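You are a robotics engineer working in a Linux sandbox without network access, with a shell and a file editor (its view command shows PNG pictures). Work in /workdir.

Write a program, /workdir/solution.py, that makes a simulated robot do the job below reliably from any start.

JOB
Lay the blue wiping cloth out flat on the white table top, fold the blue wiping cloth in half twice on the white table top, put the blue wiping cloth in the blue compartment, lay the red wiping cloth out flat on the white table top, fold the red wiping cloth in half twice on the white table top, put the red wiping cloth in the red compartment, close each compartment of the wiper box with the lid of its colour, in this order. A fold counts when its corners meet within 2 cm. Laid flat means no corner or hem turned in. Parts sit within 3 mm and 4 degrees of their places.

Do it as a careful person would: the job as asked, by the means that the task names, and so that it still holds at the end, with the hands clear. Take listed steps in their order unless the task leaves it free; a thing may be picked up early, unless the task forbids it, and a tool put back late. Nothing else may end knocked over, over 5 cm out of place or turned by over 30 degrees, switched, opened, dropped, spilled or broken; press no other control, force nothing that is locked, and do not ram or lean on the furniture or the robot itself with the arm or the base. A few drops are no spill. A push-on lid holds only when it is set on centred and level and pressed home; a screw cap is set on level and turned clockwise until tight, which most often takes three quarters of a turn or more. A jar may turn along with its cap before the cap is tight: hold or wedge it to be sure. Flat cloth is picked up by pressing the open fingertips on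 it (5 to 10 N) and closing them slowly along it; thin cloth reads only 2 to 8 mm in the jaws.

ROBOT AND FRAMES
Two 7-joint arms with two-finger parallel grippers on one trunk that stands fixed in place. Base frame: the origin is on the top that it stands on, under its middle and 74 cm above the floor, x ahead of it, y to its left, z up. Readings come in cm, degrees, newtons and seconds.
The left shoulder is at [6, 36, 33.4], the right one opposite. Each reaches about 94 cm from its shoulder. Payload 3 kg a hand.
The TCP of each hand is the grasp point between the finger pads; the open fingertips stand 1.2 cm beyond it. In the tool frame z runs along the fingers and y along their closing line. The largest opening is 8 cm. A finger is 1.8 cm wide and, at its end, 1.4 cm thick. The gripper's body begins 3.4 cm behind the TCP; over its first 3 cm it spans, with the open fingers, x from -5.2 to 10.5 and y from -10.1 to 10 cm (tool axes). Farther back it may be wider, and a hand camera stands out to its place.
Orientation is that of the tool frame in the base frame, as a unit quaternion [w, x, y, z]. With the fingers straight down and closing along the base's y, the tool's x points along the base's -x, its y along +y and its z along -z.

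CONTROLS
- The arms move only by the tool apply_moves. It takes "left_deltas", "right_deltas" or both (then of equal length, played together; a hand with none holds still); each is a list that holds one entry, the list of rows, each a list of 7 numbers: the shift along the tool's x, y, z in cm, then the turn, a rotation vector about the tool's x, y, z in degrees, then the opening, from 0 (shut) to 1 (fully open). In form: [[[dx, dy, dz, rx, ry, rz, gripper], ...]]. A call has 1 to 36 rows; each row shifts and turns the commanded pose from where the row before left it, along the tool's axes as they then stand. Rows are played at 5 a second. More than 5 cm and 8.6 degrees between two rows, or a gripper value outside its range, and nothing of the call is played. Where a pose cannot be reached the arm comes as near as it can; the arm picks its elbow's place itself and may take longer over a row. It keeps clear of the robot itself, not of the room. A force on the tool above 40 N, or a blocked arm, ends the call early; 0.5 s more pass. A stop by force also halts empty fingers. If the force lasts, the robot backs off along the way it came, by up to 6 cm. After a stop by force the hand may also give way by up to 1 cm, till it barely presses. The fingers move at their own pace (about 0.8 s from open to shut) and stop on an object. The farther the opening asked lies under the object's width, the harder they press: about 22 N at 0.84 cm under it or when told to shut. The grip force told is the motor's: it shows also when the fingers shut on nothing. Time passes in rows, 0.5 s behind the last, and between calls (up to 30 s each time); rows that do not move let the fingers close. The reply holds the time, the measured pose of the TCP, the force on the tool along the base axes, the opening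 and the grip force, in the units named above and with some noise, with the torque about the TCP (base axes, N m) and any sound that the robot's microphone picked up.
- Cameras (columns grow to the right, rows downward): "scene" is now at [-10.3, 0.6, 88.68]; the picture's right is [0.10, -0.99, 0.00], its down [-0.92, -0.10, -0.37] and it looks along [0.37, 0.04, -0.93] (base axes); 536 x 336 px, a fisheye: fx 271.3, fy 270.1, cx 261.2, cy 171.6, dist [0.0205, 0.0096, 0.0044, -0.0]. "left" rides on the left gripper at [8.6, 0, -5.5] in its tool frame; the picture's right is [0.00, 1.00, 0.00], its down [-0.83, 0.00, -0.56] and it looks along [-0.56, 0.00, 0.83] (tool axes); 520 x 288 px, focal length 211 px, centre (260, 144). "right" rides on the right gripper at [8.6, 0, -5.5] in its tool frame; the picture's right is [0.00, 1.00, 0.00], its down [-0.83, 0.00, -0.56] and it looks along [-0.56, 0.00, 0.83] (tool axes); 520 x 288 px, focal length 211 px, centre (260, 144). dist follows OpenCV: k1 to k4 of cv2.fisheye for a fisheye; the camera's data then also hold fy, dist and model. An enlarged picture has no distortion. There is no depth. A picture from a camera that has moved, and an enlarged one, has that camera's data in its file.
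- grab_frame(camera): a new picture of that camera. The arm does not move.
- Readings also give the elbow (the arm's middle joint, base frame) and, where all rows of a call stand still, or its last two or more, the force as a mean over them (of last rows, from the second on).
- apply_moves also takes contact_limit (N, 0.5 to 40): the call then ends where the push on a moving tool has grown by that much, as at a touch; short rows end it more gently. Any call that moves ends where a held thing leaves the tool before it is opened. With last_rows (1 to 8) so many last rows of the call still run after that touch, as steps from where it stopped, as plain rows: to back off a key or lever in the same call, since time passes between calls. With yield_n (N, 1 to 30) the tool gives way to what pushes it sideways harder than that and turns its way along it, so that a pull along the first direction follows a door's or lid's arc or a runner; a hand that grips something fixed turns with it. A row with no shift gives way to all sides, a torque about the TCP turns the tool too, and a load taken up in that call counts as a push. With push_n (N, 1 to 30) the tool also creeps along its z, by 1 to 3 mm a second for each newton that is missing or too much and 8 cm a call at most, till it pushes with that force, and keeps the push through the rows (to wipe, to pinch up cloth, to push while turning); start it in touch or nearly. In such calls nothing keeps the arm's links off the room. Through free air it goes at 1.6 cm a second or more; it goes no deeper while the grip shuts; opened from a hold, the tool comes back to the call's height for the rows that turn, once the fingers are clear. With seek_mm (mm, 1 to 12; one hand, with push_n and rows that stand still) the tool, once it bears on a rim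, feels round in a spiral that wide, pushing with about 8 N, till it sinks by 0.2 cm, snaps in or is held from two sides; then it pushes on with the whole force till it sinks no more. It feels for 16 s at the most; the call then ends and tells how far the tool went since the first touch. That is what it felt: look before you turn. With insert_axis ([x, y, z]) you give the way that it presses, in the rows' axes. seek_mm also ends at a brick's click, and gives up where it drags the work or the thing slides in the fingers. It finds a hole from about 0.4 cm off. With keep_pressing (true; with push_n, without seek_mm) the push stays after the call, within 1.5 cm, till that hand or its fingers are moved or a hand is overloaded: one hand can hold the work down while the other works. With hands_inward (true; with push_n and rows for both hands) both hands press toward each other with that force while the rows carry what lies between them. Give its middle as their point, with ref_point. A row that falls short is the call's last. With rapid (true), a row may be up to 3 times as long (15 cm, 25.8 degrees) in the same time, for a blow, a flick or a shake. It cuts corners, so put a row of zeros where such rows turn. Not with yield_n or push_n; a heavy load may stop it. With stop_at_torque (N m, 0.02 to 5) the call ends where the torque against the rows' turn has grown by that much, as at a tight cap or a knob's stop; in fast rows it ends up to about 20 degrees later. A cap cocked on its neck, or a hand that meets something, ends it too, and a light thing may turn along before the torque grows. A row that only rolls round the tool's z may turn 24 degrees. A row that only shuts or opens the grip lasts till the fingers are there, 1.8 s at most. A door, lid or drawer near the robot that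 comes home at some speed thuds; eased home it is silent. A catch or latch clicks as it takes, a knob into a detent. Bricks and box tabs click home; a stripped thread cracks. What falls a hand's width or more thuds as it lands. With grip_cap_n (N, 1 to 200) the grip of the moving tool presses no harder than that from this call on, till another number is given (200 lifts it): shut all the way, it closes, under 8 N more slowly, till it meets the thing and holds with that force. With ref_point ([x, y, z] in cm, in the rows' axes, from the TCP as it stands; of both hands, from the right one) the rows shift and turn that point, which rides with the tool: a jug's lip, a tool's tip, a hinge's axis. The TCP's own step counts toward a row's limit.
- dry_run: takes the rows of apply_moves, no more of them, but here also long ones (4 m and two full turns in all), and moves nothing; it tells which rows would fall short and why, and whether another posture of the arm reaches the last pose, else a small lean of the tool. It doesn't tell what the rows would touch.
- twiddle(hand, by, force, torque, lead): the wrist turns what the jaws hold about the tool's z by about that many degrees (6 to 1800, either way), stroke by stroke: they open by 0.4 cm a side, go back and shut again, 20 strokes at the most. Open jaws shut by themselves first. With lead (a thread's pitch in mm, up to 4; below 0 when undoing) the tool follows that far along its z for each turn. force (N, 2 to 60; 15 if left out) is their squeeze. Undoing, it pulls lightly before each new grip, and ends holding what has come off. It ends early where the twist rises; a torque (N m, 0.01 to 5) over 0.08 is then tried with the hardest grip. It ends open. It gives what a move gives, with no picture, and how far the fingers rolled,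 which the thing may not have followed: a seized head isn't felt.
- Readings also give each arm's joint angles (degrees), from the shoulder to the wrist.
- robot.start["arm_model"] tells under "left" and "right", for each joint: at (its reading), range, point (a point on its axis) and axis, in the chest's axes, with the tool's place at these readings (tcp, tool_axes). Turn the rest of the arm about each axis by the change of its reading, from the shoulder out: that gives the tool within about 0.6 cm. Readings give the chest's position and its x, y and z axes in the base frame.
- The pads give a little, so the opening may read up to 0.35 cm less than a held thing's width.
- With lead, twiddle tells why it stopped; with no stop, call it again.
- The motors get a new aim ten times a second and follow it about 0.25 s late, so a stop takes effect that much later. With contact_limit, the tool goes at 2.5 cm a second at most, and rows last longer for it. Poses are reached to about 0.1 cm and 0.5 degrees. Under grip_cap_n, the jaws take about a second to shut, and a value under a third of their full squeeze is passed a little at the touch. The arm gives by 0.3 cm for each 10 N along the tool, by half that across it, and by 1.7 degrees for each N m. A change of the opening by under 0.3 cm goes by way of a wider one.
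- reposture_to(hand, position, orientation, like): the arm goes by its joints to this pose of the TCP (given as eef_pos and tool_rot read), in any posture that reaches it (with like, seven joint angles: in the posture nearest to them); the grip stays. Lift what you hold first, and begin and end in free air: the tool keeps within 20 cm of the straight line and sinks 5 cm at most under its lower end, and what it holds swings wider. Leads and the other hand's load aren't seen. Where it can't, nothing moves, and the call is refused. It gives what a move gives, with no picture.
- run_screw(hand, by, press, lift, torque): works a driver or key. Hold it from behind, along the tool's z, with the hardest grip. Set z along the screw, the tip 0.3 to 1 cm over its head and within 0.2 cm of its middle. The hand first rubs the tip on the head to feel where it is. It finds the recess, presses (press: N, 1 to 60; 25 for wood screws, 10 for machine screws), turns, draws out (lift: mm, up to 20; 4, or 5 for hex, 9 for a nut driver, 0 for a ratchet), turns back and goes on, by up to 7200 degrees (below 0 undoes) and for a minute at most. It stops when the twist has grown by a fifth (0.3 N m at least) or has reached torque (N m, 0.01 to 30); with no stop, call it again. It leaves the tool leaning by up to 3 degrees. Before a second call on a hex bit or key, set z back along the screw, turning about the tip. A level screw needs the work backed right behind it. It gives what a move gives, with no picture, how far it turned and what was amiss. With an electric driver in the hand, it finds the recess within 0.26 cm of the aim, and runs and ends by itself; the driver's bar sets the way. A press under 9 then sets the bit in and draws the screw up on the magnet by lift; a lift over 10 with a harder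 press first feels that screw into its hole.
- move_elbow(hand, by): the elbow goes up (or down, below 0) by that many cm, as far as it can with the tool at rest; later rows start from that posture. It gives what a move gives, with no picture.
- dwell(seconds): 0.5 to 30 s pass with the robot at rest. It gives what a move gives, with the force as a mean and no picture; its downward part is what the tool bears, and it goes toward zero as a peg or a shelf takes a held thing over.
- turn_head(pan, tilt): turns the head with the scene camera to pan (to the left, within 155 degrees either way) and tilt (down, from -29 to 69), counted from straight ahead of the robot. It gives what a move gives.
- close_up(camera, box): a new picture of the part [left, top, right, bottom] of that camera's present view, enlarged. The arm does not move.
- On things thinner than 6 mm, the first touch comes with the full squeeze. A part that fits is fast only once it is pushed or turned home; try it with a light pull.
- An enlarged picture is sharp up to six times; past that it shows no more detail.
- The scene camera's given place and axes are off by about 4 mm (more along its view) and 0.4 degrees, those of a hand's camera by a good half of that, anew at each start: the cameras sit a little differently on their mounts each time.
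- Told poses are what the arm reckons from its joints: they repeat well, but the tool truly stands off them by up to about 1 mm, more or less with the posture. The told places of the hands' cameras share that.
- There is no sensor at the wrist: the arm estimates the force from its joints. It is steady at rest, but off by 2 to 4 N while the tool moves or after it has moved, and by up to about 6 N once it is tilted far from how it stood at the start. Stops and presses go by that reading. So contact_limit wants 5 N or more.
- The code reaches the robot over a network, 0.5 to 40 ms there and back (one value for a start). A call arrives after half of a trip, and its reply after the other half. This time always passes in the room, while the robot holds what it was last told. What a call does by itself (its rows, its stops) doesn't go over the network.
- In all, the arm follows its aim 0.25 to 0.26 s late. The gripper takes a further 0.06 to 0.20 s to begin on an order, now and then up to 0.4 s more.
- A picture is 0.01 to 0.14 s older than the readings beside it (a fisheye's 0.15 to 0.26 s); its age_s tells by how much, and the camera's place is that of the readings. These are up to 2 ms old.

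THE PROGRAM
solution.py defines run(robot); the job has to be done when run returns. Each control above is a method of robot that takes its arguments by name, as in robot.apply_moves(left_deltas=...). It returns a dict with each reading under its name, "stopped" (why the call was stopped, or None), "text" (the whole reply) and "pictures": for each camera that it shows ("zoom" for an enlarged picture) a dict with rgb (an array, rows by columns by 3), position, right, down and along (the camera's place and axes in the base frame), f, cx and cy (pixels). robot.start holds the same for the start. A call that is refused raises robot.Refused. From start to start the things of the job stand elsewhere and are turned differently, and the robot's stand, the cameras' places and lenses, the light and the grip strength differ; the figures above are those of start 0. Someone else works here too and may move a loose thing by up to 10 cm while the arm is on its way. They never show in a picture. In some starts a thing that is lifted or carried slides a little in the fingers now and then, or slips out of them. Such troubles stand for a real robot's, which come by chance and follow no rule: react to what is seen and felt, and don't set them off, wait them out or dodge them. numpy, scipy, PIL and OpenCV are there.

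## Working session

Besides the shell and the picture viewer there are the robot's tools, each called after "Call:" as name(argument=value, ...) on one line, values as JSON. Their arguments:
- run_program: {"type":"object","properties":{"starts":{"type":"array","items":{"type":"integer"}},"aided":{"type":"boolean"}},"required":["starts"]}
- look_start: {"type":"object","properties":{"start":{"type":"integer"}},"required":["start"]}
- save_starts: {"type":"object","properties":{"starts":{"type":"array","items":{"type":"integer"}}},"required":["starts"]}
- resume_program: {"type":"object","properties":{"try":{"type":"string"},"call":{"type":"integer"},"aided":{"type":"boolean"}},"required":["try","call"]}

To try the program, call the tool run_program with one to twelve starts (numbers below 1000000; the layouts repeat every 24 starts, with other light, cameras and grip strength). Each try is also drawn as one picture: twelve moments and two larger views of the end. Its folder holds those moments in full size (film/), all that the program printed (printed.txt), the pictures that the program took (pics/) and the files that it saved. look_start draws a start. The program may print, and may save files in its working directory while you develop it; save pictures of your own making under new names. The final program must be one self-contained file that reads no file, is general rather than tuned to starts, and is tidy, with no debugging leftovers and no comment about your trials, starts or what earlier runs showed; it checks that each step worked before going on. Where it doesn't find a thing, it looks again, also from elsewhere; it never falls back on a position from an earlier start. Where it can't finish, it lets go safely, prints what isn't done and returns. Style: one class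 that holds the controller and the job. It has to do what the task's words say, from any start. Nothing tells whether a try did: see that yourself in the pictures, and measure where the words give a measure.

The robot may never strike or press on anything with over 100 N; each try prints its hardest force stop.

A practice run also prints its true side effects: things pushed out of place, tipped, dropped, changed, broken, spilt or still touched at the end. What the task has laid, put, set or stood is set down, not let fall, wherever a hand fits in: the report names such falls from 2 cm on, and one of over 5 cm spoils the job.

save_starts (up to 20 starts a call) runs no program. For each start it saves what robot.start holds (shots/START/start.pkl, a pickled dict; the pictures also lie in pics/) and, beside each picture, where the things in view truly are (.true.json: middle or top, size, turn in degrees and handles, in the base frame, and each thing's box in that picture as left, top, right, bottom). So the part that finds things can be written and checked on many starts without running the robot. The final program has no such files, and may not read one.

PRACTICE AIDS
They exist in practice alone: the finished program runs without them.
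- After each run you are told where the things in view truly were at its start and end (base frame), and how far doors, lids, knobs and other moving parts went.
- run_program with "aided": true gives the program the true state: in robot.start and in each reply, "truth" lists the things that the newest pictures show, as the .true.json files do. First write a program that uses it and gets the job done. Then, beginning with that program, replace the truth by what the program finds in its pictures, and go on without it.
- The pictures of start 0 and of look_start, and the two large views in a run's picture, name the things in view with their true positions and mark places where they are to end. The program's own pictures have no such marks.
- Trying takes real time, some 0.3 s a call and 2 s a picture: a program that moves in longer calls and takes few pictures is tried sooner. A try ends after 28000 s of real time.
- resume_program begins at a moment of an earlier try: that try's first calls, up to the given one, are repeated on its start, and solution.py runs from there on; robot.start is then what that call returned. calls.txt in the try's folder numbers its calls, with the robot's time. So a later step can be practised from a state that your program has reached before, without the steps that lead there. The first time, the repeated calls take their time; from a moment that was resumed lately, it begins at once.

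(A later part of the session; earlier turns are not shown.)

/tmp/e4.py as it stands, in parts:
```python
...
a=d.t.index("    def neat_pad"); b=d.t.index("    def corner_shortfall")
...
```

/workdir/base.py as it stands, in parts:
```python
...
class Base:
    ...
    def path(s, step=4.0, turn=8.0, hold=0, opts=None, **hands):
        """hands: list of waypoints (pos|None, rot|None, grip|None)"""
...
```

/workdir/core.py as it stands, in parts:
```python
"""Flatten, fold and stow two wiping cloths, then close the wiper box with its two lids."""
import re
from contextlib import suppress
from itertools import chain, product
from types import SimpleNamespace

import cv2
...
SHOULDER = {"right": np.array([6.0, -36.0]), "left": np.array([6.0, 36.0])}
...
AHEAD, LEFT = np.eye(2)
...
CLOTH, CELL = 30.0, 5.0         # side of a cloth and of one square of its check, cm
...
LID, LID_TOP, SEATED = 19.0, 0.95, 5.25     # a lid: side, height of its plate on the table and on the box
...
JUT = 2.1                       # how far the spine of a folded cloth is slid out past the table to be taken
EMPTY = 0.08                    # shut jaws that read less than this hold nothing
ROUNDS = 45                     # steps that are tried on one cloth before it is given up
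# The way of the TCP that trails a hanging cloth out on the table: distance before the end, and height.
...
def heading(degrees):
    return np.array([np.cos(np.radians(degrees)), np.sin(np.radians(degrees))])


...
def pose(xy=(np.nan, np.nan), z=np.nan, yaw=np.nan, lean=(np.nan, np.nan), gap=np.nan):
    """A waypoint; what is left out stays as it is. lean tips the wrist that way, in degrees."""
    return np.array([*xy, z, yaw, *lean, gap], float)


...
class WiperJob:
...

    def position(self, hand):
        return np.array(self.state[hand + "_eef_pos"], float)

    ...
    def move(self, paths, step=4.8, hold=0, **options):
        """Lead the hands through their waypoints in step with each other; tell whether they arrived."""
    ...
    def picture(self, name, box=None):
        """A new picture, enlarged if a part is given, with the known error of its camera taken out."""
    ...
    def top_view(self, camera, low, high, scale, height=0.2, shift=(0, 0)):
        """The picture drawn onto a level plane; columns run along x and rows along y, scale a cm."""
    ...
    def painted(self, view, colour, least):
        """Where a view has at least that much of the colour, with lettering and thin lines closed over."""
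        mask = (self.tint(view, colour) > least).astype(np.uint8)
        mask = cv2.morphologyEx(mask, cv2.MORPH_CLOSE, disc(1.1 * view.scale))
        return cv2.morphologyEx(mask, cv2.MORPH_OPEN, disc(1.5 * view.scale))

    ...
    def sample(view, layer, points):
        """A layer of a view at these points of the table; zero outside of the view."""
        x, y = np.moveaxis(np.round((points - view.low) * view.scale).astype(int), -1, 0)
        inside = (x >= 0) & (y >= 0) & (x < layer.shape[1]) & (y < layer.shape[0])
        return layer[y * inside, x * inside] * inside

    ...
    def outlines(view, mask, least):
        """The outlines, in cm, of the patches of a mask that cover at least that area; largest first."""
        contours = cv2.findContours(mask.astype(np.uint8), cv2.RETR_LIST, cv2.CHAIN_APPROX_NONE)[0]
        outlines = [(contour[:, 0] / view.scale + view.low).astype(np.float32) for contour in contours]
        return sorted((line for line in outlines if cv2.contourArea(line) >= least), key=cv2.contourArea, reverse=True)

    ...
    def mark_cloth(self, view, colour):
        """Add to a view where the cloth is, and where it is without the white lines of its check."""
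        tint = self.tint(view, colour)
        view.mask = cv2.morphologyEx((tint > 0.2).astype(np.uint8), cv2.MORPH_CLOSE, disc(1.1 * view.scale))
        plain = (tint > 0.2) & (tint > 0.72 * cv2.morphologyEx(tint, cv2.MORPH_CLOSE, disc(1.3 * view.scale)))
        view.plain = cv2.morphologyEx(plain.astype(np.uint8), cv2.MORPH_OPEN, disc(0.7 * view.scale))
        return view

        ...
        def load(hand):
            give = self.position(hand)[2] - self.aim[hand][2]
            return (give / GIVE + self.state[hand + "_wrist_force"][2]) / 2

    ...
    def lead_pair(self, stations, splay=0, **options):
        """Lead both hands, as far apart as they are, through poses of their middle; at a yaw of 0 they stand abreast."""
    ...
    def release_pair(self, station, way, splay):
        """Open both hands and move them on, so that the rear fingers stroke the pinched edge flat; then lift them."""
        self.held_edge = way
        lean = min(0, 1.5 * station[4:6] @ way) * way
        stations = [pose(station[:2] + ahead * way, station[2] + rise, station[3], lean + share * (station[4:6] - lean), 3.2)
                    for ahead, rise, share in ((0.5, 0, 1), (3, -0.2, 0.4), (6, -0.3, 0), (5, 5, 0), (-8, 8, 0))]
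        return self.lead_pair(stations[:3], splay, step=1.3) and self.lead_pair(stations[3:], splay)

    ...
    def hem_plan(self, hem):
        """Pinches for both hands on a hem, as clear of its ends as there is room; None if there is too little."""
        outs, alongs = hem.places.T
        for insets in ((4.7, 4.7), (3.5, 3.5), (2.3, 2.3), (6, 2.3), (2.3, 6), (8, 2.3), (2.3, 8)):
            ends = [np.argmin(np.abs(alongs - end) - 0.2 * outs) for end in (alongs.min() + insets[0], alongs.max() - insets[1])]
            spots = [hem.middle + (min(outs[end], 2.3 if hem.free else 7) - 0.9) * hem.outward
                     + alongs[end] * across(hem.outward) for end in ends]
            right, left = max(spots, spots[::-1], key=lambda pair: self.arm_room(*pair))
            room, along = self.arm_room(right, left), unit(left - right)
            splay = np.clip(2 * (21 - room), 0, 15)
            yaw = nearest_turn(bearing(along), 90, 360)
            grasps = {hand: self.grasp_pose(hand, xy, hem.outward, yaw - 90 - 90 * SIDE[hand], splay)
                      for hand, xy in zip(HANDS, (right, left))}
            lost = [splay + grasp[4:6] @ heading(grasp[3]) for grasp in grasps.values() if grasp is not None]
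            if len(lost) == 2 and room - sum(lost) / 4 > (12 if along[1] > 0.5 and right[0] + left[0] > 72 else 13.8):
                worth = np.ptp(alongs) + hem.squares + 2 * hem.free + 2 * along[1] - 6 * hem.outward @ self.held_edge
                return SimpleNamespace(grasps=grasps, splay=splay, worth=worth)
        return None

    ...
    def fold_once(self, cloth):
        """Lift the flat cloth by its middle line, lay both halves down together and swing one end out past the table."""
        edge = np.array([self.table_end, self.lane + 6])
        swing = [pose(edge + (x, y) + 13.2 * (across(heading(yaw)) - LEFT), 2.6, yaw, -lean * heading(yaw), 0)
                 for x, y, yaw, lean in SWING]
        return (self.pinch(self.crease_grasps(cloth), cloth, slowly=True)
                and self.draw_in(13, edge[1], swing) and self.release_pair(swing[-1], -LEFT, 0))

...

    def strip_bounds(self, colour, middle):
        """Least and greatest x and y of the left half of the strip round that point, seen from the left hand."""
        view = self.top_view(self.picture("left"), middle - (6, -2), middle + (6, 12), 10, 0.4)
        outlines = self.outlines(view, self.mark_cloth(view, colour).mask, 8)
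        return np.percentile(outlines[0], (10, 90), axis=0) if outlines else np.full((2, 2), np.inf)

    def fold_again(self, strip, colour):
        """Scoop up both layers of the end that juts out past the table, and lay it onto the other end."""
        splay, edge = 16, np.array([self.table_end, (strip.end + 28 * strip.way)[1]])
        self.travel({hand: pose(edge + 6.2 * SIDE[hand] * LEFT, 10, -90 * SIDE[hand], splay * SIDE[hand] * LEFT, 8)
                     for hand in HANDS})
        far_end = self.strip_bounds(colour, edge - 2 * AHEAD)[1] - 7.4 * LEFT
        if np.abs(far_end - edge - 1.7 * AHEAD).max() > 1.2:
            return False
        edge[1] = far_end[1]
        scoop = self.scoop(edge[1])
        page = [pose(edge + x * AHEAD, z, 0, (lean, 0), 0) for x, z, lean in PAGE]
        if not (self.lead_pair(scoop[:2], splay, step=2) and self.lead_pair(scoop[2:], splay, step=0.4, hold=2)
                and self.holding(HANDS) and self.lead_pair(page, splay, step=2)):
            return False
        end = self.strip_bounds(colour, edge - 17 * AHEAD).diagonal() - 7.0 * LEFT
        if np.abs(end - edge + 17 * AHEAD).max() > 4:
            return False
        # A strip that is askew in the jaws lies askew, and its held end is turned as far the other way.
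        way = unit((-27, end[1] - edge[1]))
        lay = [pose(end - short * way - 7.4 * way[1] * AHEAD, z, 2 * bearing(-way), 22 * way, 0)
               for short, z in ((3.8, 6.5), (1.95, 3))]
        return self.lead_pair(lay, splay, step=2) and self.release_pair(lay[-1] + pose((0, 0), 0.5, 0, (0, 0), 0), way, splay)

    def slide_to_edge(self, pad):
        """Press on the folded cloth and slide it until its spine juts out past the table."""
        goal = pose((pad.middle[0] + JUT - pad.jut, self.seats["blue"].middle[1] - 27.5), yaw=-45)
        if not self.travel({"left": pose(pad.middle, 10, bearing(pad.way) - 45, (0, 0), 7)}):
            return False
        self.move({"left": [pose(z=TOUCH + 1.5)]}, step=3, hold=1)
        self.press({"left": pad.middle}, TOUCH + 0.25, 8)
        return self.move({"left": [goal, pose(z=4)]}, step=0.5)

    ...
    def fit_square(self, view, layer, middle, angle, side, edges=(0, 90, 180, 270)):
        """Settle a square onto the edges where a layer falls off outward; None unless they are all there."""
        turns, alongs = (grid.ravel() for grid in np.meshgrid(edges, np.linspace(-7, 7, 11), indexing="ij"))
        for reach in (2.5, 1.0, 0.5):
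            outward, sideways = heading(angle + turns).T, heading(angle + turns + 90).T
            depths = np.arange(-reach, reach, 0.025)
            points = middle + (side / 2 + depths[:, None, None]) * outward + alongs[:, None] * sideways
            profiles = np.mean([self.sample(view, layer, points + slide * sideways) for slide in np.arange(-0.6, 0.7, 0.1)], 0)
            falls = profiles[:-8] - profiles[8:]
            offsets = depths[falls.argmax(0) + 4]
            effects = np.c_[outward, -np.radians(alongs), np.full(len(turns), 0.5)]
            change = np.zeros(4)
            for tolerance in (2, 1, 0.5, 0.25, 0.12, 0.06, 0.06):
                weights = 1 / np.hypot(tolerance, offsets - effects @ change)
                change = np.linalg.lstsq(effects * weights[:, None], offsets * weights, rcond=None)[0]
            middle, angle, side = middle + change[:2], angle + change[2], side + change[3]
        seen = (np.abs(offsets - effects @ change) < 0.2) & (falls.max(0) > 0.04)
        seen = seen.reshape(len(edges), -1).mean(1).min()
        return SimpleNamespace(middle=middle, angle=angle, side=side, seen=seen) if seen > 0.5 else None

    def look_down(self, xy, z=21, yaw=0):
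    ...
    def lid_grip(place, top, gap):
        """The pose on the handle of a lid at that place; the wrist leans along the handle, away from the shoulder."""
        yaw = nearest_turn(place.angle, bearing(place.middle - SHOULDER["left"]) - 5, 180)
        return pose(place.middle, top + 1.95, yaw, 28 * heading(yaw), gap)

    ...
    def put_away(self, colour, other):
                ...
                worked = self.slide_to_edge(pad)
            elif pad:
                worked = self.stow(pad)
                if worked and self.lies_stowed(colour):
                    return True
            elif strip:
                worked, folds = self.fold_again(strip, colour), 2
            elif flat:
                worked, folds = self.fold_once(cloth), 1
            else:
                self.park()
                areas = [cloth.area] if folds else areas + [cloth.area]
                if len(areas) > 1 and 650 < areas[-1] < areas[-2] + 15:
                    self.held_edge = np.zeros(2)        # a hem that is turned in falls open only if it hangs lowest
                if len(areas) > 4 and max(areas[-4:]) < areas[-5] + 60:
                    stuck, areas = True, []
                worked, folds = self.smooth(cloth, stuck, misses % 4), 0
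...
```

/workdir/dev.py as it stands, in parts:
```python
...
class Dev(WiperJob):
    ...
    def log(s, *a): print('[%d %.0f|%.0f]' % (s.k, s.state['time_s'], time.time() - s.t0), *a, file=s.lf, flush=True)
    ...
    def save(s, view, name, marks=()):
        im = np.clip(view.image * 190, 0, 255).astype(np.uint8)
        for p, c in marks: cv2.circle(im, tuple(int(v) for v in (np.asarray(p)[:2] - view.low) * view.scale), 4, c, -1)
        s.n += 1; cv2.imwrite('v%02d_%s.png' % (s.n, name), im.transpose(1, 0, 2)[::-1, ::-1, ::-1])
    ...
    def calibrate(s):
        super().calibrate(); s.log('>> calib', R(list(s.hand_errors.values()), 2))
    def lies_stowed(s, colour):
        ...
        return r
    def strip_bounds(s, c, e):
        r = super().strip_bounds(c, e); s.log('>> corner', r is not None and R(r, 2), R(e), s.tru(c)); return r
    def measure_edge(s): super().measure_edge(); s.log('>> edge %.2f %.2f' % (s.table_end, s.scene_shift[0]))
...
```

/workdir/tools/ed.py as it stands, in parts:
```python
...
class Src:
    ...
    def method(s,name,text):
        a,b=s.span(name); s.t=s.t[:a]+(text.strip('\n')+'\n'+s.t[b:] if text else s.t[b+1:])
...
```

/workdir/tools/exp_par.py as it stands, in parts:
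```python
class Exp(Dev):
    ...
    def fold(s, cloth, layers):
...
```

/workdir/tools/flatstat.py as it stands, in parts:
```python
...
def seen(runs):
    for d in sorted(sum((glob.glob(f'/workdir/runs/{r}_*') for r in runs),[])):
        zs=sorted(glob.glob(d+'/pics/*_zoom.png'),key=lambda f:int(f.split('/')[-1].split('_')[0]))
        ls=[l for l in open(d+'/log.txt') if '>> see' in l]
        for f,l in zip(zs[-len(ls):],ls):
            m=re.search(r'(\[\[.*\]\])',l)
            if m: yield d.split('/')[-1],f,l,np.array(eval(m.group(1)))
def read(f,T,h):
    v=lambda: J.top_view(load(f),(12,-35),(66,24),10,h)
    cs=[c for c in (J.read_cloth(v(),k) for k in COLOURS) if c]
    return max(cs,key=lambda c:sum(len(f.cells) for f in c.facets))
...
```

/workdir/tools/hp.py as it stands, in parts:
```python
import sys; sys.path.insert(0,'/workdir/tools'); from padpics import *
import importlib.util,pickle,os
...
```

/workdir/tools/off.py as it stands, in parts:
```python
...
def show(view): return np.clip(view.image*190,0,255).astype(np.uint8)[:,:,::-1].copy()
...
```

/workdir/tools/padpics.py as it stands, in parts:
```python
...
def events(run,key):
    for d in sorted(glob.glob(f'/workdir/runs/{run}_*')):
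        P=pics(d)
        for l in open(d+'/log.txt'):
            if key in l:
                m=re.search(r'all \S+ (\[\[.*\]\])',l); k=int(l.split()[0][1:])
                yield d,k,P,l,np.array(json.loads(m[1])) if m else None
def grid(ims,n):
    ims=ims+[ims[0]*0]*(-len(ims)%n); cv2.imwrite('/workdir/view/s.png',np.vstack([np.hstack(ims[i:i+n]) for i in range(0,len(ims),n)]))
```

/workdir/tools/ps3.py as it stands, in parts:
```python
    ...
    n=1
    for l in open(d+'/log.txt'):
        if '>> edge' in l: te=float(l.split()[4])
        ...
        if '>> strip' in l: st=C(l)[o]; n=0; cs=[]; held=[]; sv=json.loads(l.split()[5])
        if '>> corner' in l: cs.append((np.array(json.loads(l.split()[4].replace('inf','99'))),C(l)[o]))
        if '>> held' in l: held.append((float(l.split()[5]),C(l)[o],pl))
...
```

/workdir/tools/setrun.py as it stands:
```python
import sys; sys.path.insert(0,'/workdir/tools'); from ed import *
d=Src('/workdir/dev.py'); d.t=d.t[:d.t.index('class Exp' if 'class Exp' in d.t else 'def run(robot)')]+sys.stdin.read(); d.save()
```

```bash
cd /workdir && cat > tools/ee.py <<'E'
import sys; sys.path.insert(0,'/workdir/tools'); from padpics import *
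import pickle
recs=[]
for run in ('094','099','100'):
    for d,k,P,l,c in events(run,'>> corner'):
        e=np.array(json.loads(l.split()[5]))
        if e[0]>55: continue
        L=open(d+'/log.txt').read().split('\n')
        col='red' if any('inbox' in m and int(m.split()[0][1:])<k for m in L) else 'blue'
        he=np.array(json.loads([m for m in L if '>> calib' in m][0].split()[4]))[1]
        cam=load(P[k]); cam['position']=cam['position']+he@[cam[q] for q in ('right','down','along')]
        near=c[np.argsort(c[:,2])[:2]]
        recs.append(dict(d=d[-4:],col=col,cam=cam,e=e,near=near,m=np.array(json.loads(l.split()[4]))))
pickle.dump(recs,open('/tmp/ee.pkl','wb'))
recs.sort(key=lambda r:r['m'][0,0]-r['near'][0,0]); ims=[]
for r in recs[:8]+recs[-12:]:
    mid=np.array([r['m'][0,0],r['m'][1,1]]); v=J.top_view(r['cam'],mid-(3,7),mid+(6,3),26,0.4); im=show(v); J.mark_cloth(v,r['col'])
    cv2.drawContours(im,cv2.findContours(v.mask,cv2.RETR_LIST,1)[0],-1,(0,255,255),1)
    for p,cc in zip([*r['near'],mid],((0,255,0),(255,0,255),(0,0,0))): cv2.circle(im,tuple(((p[:2]-v.low)*v.scale).astype(int).tolist()),3,cc,-1)
    im=up(im); cv2.putText(im,'%s %.1f z%.1f %.1f'%(r['d'],mid[0]-r['near'][0,0],*r['near'][:,2]),(3,228),0,.5,(0,0,0),1); ims.append(im[:234,:260])
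grid(ims,5)
E
python3 tools/ee.py
```

```text
(no output)
```

View /workdir/view/s.png

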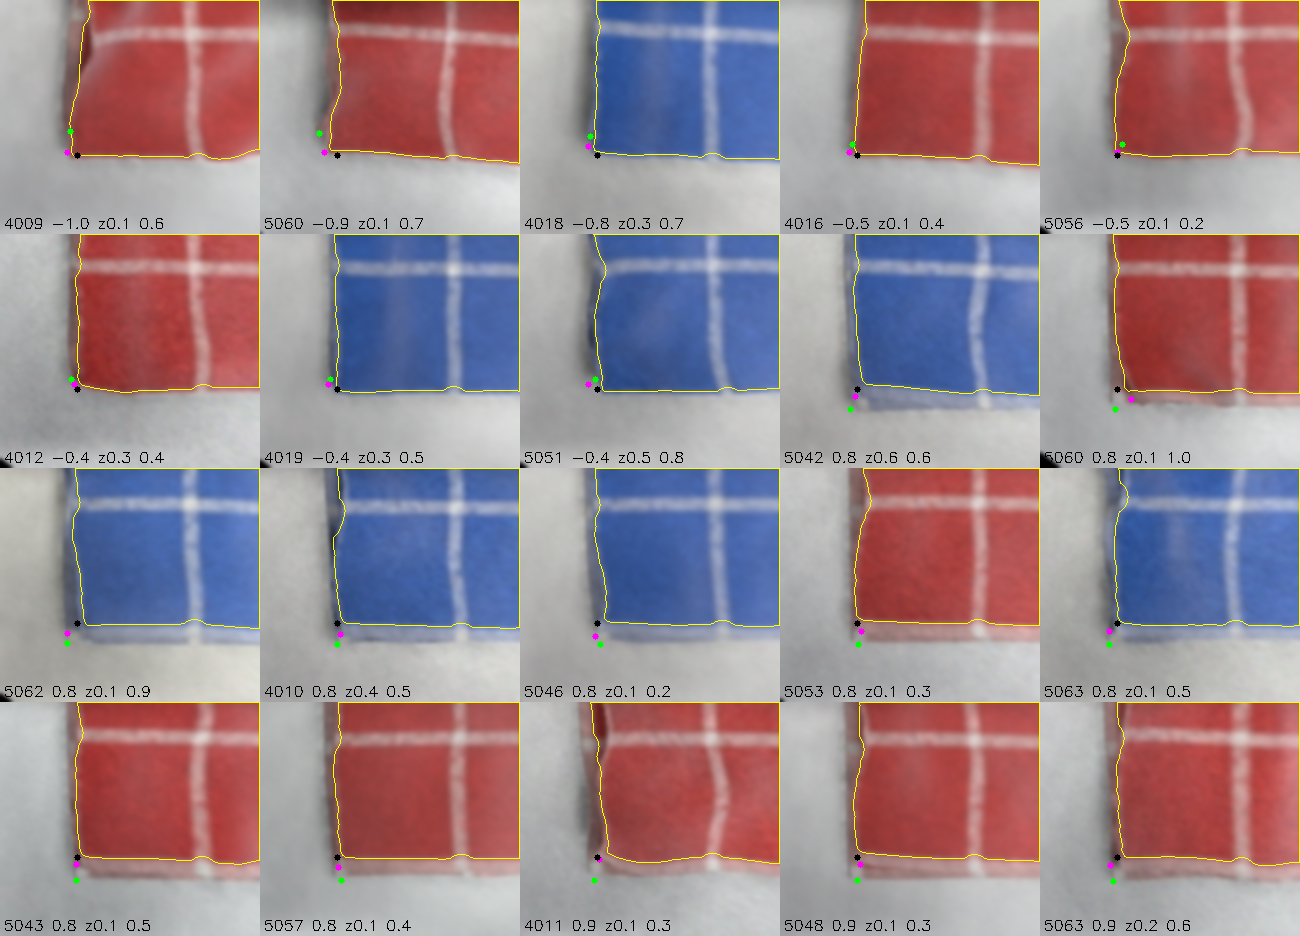

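```bash
cd /workdir && cat > tools/ee2.py <<'E'
import sys; sys.path.insert(0,'/workdir/tools'); from padpics import *
import pickle
recs=pickle.load(open('/tmp/ee.pkl','rb'))
for th in (0.2,0.14,0.11,0.09,0.07,0.05):
    E=[]
    for r in recs:
        m=r['e']; v=J.top_view(r['cam'],m-(6,-2),m+(6,12),10,0.4)
        b=np.percentile(J.outlines(v,J.painted(v,r['col'],th),8)[0],(10,90),axis=0)
        E.append([*(b.diagonal()-r['near'][0,:2]),*(b.diagonal()-r['m'].diagonal()),b[0,0]-r['near'][:,0].min()])
    E=np.array(E); print(th,E.mean(0).round(2),E.std(0).round(2),E.min(0).round(1),E.max(0).round(1))
E
python3 tools/ee2.py
```

```text
0.2 [ 0.28 -0.11  0.   -0.02  0.37] [0.44 0.26 0.04 0.07 0.33] [-1.  -0.8 -0.1 -0.3 -0.3] [0.9 0.4 0.1 0.1 0.9]
0.14 [ 0.2   0.02 -0.07  0.11  0.29] [0.42 0.22 0.05 0.12 0.32] [-1.  -0.6 -0.2 -0.  -0.4] [0.8 0.4 0.  0.8 0.8]
0.11 [ 0.14  0.11 -0.14  0.2   0.22] [0.41 0.19 0.07 0.15 0.3 ] [-1.  -0.4 -0.3 -0.  -0.4] [0.7 0.5 0.  0.9 0.7]
0.09 [ 0.04  0.15 -0.24  0.25  0.12] [0.36 0.18 0.15 0.16 0.25] [-1.  -0.4 -0.6  0.1 -0.4] [ 0.6  0.5 -0.   0.9  0.6]
0.07 [-0.06  0.2  -0.34  0.29  0.03] [0.33 0.18 0.19 0.17 0.21] [-1.1 -0.3 -0.8  0.1 -0.5] [ 0.5  0.5 -0.   0.9  0.5]
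0.05 [-0.11  0.24 -0.38  0.33 -0.02] [0.32 0.18 0.2  0.17 0.2 ] [-1.1 -0.3 -0.8  0.1 -0.5] [ 0.4  0.5 -0.1  0.9  0.4]
```

```bash
cd /workdir && python3 - <<'E'
import sys; sys.path.insert(0,'tools'); from ed import *
s=Src()
s.method('strip_bounds','''
    def strip_bounds(self, colour, middle, tint):
        """Least and greatest x and y of the strip's left half round that point; a low tint takes in its pale underside."""
        view = self.top_view(self.picture("left"), middle - (6, -2), middle + (6, 12), 10, 0.4)
        outlines = self.outlines(view, self.painted(view, colour, tint), 8)
        return np.percentile(outlines[0], (10, 90), axis=0) if outlines else np.full((2, 2), np.inf)
''')
s.rep('self.strip_bounds(colour, edge - 2 * AHEAD)[1]','self.strip_bounds(colour, edge - 2 * AHEAD, 0.2)[1]')
s.rep('self.strip_bounds(colour, edge - 17 * AHEAD).diagonal() - 7.0 * LEFT','self.strip_bounds(colour, edge - 17 * AHEAD, 0.07).diagonal() - 7.3 * LEFT')
s.rep('((3.8, 6.5), (1.95, 3))','((3.9, 6.5), (2.05, 3))')
s.rep('''        """Press on the folded cloth and slide it until its spine juts out past the table."""
        goal = pose((pad.middle[0] + JUT - pad.jut, self.seats["blue"].middle[1] - 27.5), yaw=-45)
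''','''        """Press on the folded cloth and slide it until its spine juts out past the table, in easy reach of the left arm."""
        y = min(SHOULDER["left"][1] - 24.5, self.seats["blue"].middle[1] - 23)
        goal = pose((pad.middle[0] + JUT - pad.jut, y), yaw=-45)
''')
s.rep('ROUNDS = 45 ','ROUNDS = 90 ')
s.rep('worked, folds = self.fold_once(cloth), 1','worked, folds, turn_overs = self.fold_once(cloth), 1, 0')
s.save()
d=Src('/workdir/dev.py'); d.rep('def strip_bounds(s, c, e):\n        r = super().strip_bounds(c, e)','def strip_bounds(s, c, e, t):\n        r = super().strip_bounds(c, e, t)'); d.save()
E
cat > tools/ee3.py <<'E'
import sys; sys.path.insert(0,'/workdir/tools'); from padpics import *
E=[]
for run in ('099','100'):
    for d,k,P,l,c in events(run,'>> corner'):
        e=np.array(json.loads(l.split()[5]))
        if e[0]<55: continue
        L=open(d+'/log.txt').read().split('\n')
        col='red' if any('inbox' in m and int(m.split()[0][1:])<k for m in L) else 'blue'
        he=np.array(json.loads([m for m in L if '>> calib' in m][0].split()[4]))[1]
        cam=load(P[k]); cam['position']=cam['position']+he@[cam[q] for q in ('right','down','along')]
        J.picture=lambda n: cam
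        E.append(J.strip_bounds(col,e,0.2)[1]-np.array(json.loads(l.split()[4]))[1])
print(np.min(E,0),np.max(E,0))
E
python3 tools/ee3.py; awk 'length>125' core.py; python3 -m pyflakes core.py 2>&1 | head; grep -n "#" core.py
```

```text
[-0.10000076 -0.1       ] [0.09999847 0.07999995]
        """How much the far right corner of a flat cloth curls up; the jaws would turn such a corner in at the second fold."""
            paths[hand].append(pose(station[:2] + half * outward, station[2], yaw, station[4:6] + splay * outward, station[6]))
            ends = [np.argmin(np.abs(alongs - end) - 0.2 * outs) for end in (alongs.min() + insets[0], alongs.max() - insets[1])]
        return self.lead_pair(lay, splay, step=2) and self.release_pair(lay[-1] + pose((0, 0), 0.5, 0, (0, 0), 0), way, splay)
        """Scoop the folded cloth up by its spine and draw it, always borne from below, over the wall into its compartment."""
        turn = [pose(pad.middle + 3.5 * heading(yaw + 90) - 5 * share, 4.5, yaw, aside * heading(yaw) + 15 * heading(yaw + 90))
            profiles = np.mean([self.sample(view, layer, points + slide * sideways) for slide in np.arange(-0.6, 0.7, 0.1)], 0)
        arrived = self.move({"left": [self.lid_grip(lid, lid.top or LID_TOP, 5)]}, step=1, contact_limit=12 if lid.top else 6)
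python3.13: No module named pyflakes
19:CLOTH, CELL = 30.0, 5.0         # side of a cloth and of one square of its check, cm
20:OPENING, RIM, PITCH = 18.4, 5.0, 19.6       # a compartment: inner side, wall height, distance to the other one
21:LID, LID_TOP, SEATED = 19.0, 0.95, 5.25     # a lid: side, height of its plate on the table and on the box
22:TOUCH = 1.4                     # height of the TCP when the fingertips meet one layer of cloth
23:GIVE = 0.03                     # how far an arm gives along its tool, cm for each newton
24:JUT = 2.1                       # how far the spine of a folded cloth is slid out past the table to be taken
25:EMPTY = 0.08                    # shut jaws that read less than this hold nothing
26:ROUNDS = 90                     # steps that are tried on one cloth before it is given up
27:# The way of the TCP that trails a hanging cloth out on the table: distance before the end, and height.
29:# The way of the right TCP that turns a cloth folded once until one end juts out past the table: x, y, yaw, lean.
31:# The way of the outer fingertips that scoop up that end: distance past the table, height, and opening of the jaws.
33:# The way of the TCPs that turn it over like a page: distance past the table, height and lean.
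35:# The way of the TCP that lays a folded cloth into a compartment: distance past its middle, and height.
83:        self.scene = None                   # the newest picture of the scene camera
84:        self.scene_shift = np.zeros(2)      # error of the scene camera on the table, from the hand cameras
85:        self.hand_errors = {hand: np.zeros(3) for hand in HANDS}    # of each hand's camera, along its own axes
86:        self.seats = {}                     # where each compartment was last seen
87:        self.lids, self.lid_rests = {}, {}  # where each lid was last set down, and where it lay at first
88:        self.table_end = None               # x of the far edge of the table
89:        self.held_edge = np.zeros(2)        # the way that the edge last held points, as the cloth was laid down
90:        self.chance = np.random.default_rng(0)      # varies the choice among pinches that are about as good
102:    # ------------------------------------------------------------------ motion
146:            if stopped:         # only a spare pleat has slid out of the jaws
196:            for hand in away:       # an arm that is caught near the trunk comes free outward
209:    # ------------------------------------------------------------------ pictures
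312:    # ------------------------------------------------------------------ seeing cloth
412:        # Hems stand up a little, so the scene camera sees them farther off than the squares.
497:        spine = places[:, 0].max()      # what the upper half has too much here, the lower half lacks at the hems
502:    # ------------------------------------------------------------------ handling cloth
642:        # Whichever hand still has the cloth must haul all of it up, or it would slide off the table.
688:            # Cloth rises between the fingers best when they close along its weave.
814:        # A strip that is askew in the jaws lies askew, and its held end is turned as far the other way.
835:        aside = 0.8 * self.easy_lean("left", seat.middle)       # the lean that the wrist needs at the end
838:        scoop[:-1, 0] += 0.1 + aside / 70       # a finger that leans aside would catch under the table with its corner
863:        white = white[(from_wall > -0.6) & (np.abs(from_wall - 0.3) > 0.35)]       # the foot of the walls is pale too
878:    # ------------------------------------------------------------------ box and lids
1031:            else:           # it lies aslant, or sits badly and hides its seat, so it goes back to the table first
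1039:    # ------------------------------------------------------------------ the job
1044:        areas = []                              # how much of the table the cloth covered before each smoothing
1045:        folds, stroked = 0, False               # a shape counts as folded only if the steps before have led to it
1083:                    self.held_edge = np.zeros(2)        # a hem that is turned in falls open only if it hangs lowest
```

```bash
cd /workdir && python3 - <<'E'
import sys; sys.path.insert(0,'tools'); from ed import *
s=Src()
s.rep('"""Flatten, fold and stow two wiping cloths, then close the wiper box with its two lids."""','''"""Flatten, fold and stow two wiping cloths, then close the wiper box with its two lids.

Each cloth is looked at before every step, and its shape tells which step is due: open it up, spread it from a hem,
fold it once, fold it again, or take it to its compartment. A step that has not worked is thereby done over.
Lengths are in cm and angles in degrees, in the base frame.
"""''')
s.rep('CLOTH, CELL = 30.0, 5.0         # side of a cloth and of one square of its check, cm','CELL = 5.0                      # side of one square of the check; a cloth has six by six of them')
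s.rep('"""How much the far right corner of a flat cloth curls up; the jaws would turn such a corner in at the second fold."""','"""How much the far right corner of a flat cloth curls up; at the second fold the jaws would turn it in."""')
s.rep('''            paths[hand].append(pose(station[:2] + half * outward, station[2], yaw, station[4:6] + splay * outward, station[6]))
''','''            lean = station[4:6] + splay * outward
            paths[hand].append(pose(station[:2] + half * outward, station[2], yaw, lean, station[6]))
''')
s.rep('''        for insets in ((4.7, 4.7), (3.5, 3.5), (2.3, 2.3), (6, 2.3), (2.3, 6), (8, 2.3), (2.3, 8)):
            ends = [np.argmin(np.abs(alongs - end) - 0.2 * outs) for end in (alongs.min() + insets[0], alongs.max() - insets[1])]
''','''        for first, last in HEM_INSETS:
            ends = [np.argmin(np.abs(alongs - end) - 0.2 * outs) for end in (alongs.min() + first, alongs.max() - last)]
''')
s.rep('# The way of the TCP that trails','''# How far from the two ends of a hem it is pinched, in the order of choice.
HEM_INSETS = ((4.7, 4.7), (3.5, 3.5), (2.3, 2.3), (6, 2.3), (2.3, 6), (8, 2.3), (2.3, 8))
# The way of the TCP that trails''')
s.rep('''        return self.lead_pair(lay, splay, step=2) and self.release_pair(lay[-1] + pose((0, 0), 0.5, 0, (0, 0), 0), way, splay)
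''','''        return (self.lead_pair(lay, splay, step=2)
                and self.release_pair(lay[-1] + pose((0, 0), 0.5, 0, (0, 0), 0), way, splay))
''')
s.rep('"""Scoop the folded cloth up by its spine and draw it, always borne from below, over the wall into its compartment."""','"""Scoop the folded cloth up by its spine and draw it, borne from below, over the wall into its compartment."""')
s.rep('''        turn = [pose(pad.middle + 3.5 * heading(yaw + 90) - 5 * share, 4.5, yaw, aside * heading(yaw) + 15 * heading(yaw + 90))
''','''        turn = [pose(pad.middle + 3.5 * heading(yaw + 90) - 5 * share, 4.5, yaw,
                     aside * heading(yaw) + 15 * heading(yaw + 90))
''')
s.rep('''            profiles = np.mean([self.sample(view, layer, points + slide * sideways) for slide in np.arange(-0.6, 0.7, 0.1)], 0)
''','''            profiles = np.mean([self.sample(view, layer, points + slide * sideways)
                                for slide in np.arange(-0.6, 0.7, 0.1)], 0)
''')
s.rep('''        arrived = self.move({"left": [self.lid_grip(lid, lid.top or LID_TOP, 5)]}, step=1, contact_limit=12 if lid.top else 6)
''','''        grip = self.lid_grip(lid, lid.top or LID_TOP, 5)
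        arrived = self.move({"left": [grip]}, step=1, contact_limit=12 if lid.top else 6)
''')
s.rep('''        seen = seen.reshape(len(edges), -1).mean(1).min()
        return SimpleNamespace(middle=middle, angle=angle, side=side, seen=seen) if seen > 0.5 else None
''','''        whole = seen.reshape(len(edges), -1).mean(1).min() > 0.5
        return SimpleNamespace(middle=middle, angle=angle, side=side) if whole else None
''')
s.save()
import ast,re
t=s.t; T=ast.parse(t)
names=[n.name for n in ast.walk(T) if isinstance(n,ast.FunctionDef)]+[x.id for n in T.body if isinstance(n,ast.Assign) for x in ast.walk(n.targets[0]) if isinstance(x,ast.Name)]+['suppress','chain','product','re']
print([n for n in names if len(re.findall(r'\b%s\b'%n,t))<2])
for f in ast.walk(T):
    if isinstance(f,ast.FunctionDef):
        st={x.id for x in ast.walk(f) if isinstance(x,ast.Name) and isinstance(x.ctx,ast.Store)}|{a.arg for a in f.args.args}; ld={x.id for x in ast.walk(f) if isinstance(x,ast.Name) and isinstance(x.ctx,ast.Load)}
        if st-ld-{'_','self'}: print(f.name,st-ld)
E
awk 'length>122' core.py | wc -l; cp core.py solution.py; cp core.py old/core_0730.py; tail -25 solution.py
```

```text
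['__init__']
9
            if self.survey():
                self.calibrate()
                self.measure_edge()
                return True
        return False

    def run(self):
        steps = [("find the wiper box", self.get_ready),
                 ("flatten, fold and put away the blue cloth", self.put_away, "blue", "red"),
                 ("flatten, fold and put away the red cloth", self.put_away, "red", None),
                 ("close the blue compartment", self.close, "blue"),
                 ("close the red compartment", self.close, "red"),
                 ("see that the blue lid still sits", self.close, "blue")]
        try:
            while steps and steps[0][1](*steps[0][2:]):
                steps.pop(0)
        except self.robot.Refused as refusal:
            print("The robot refused a move:", refusal)
        self.park()
        for name, *_ in steps:
            print("Not done:", name)


def run(robot):
    WiperJob(robot).run()
```

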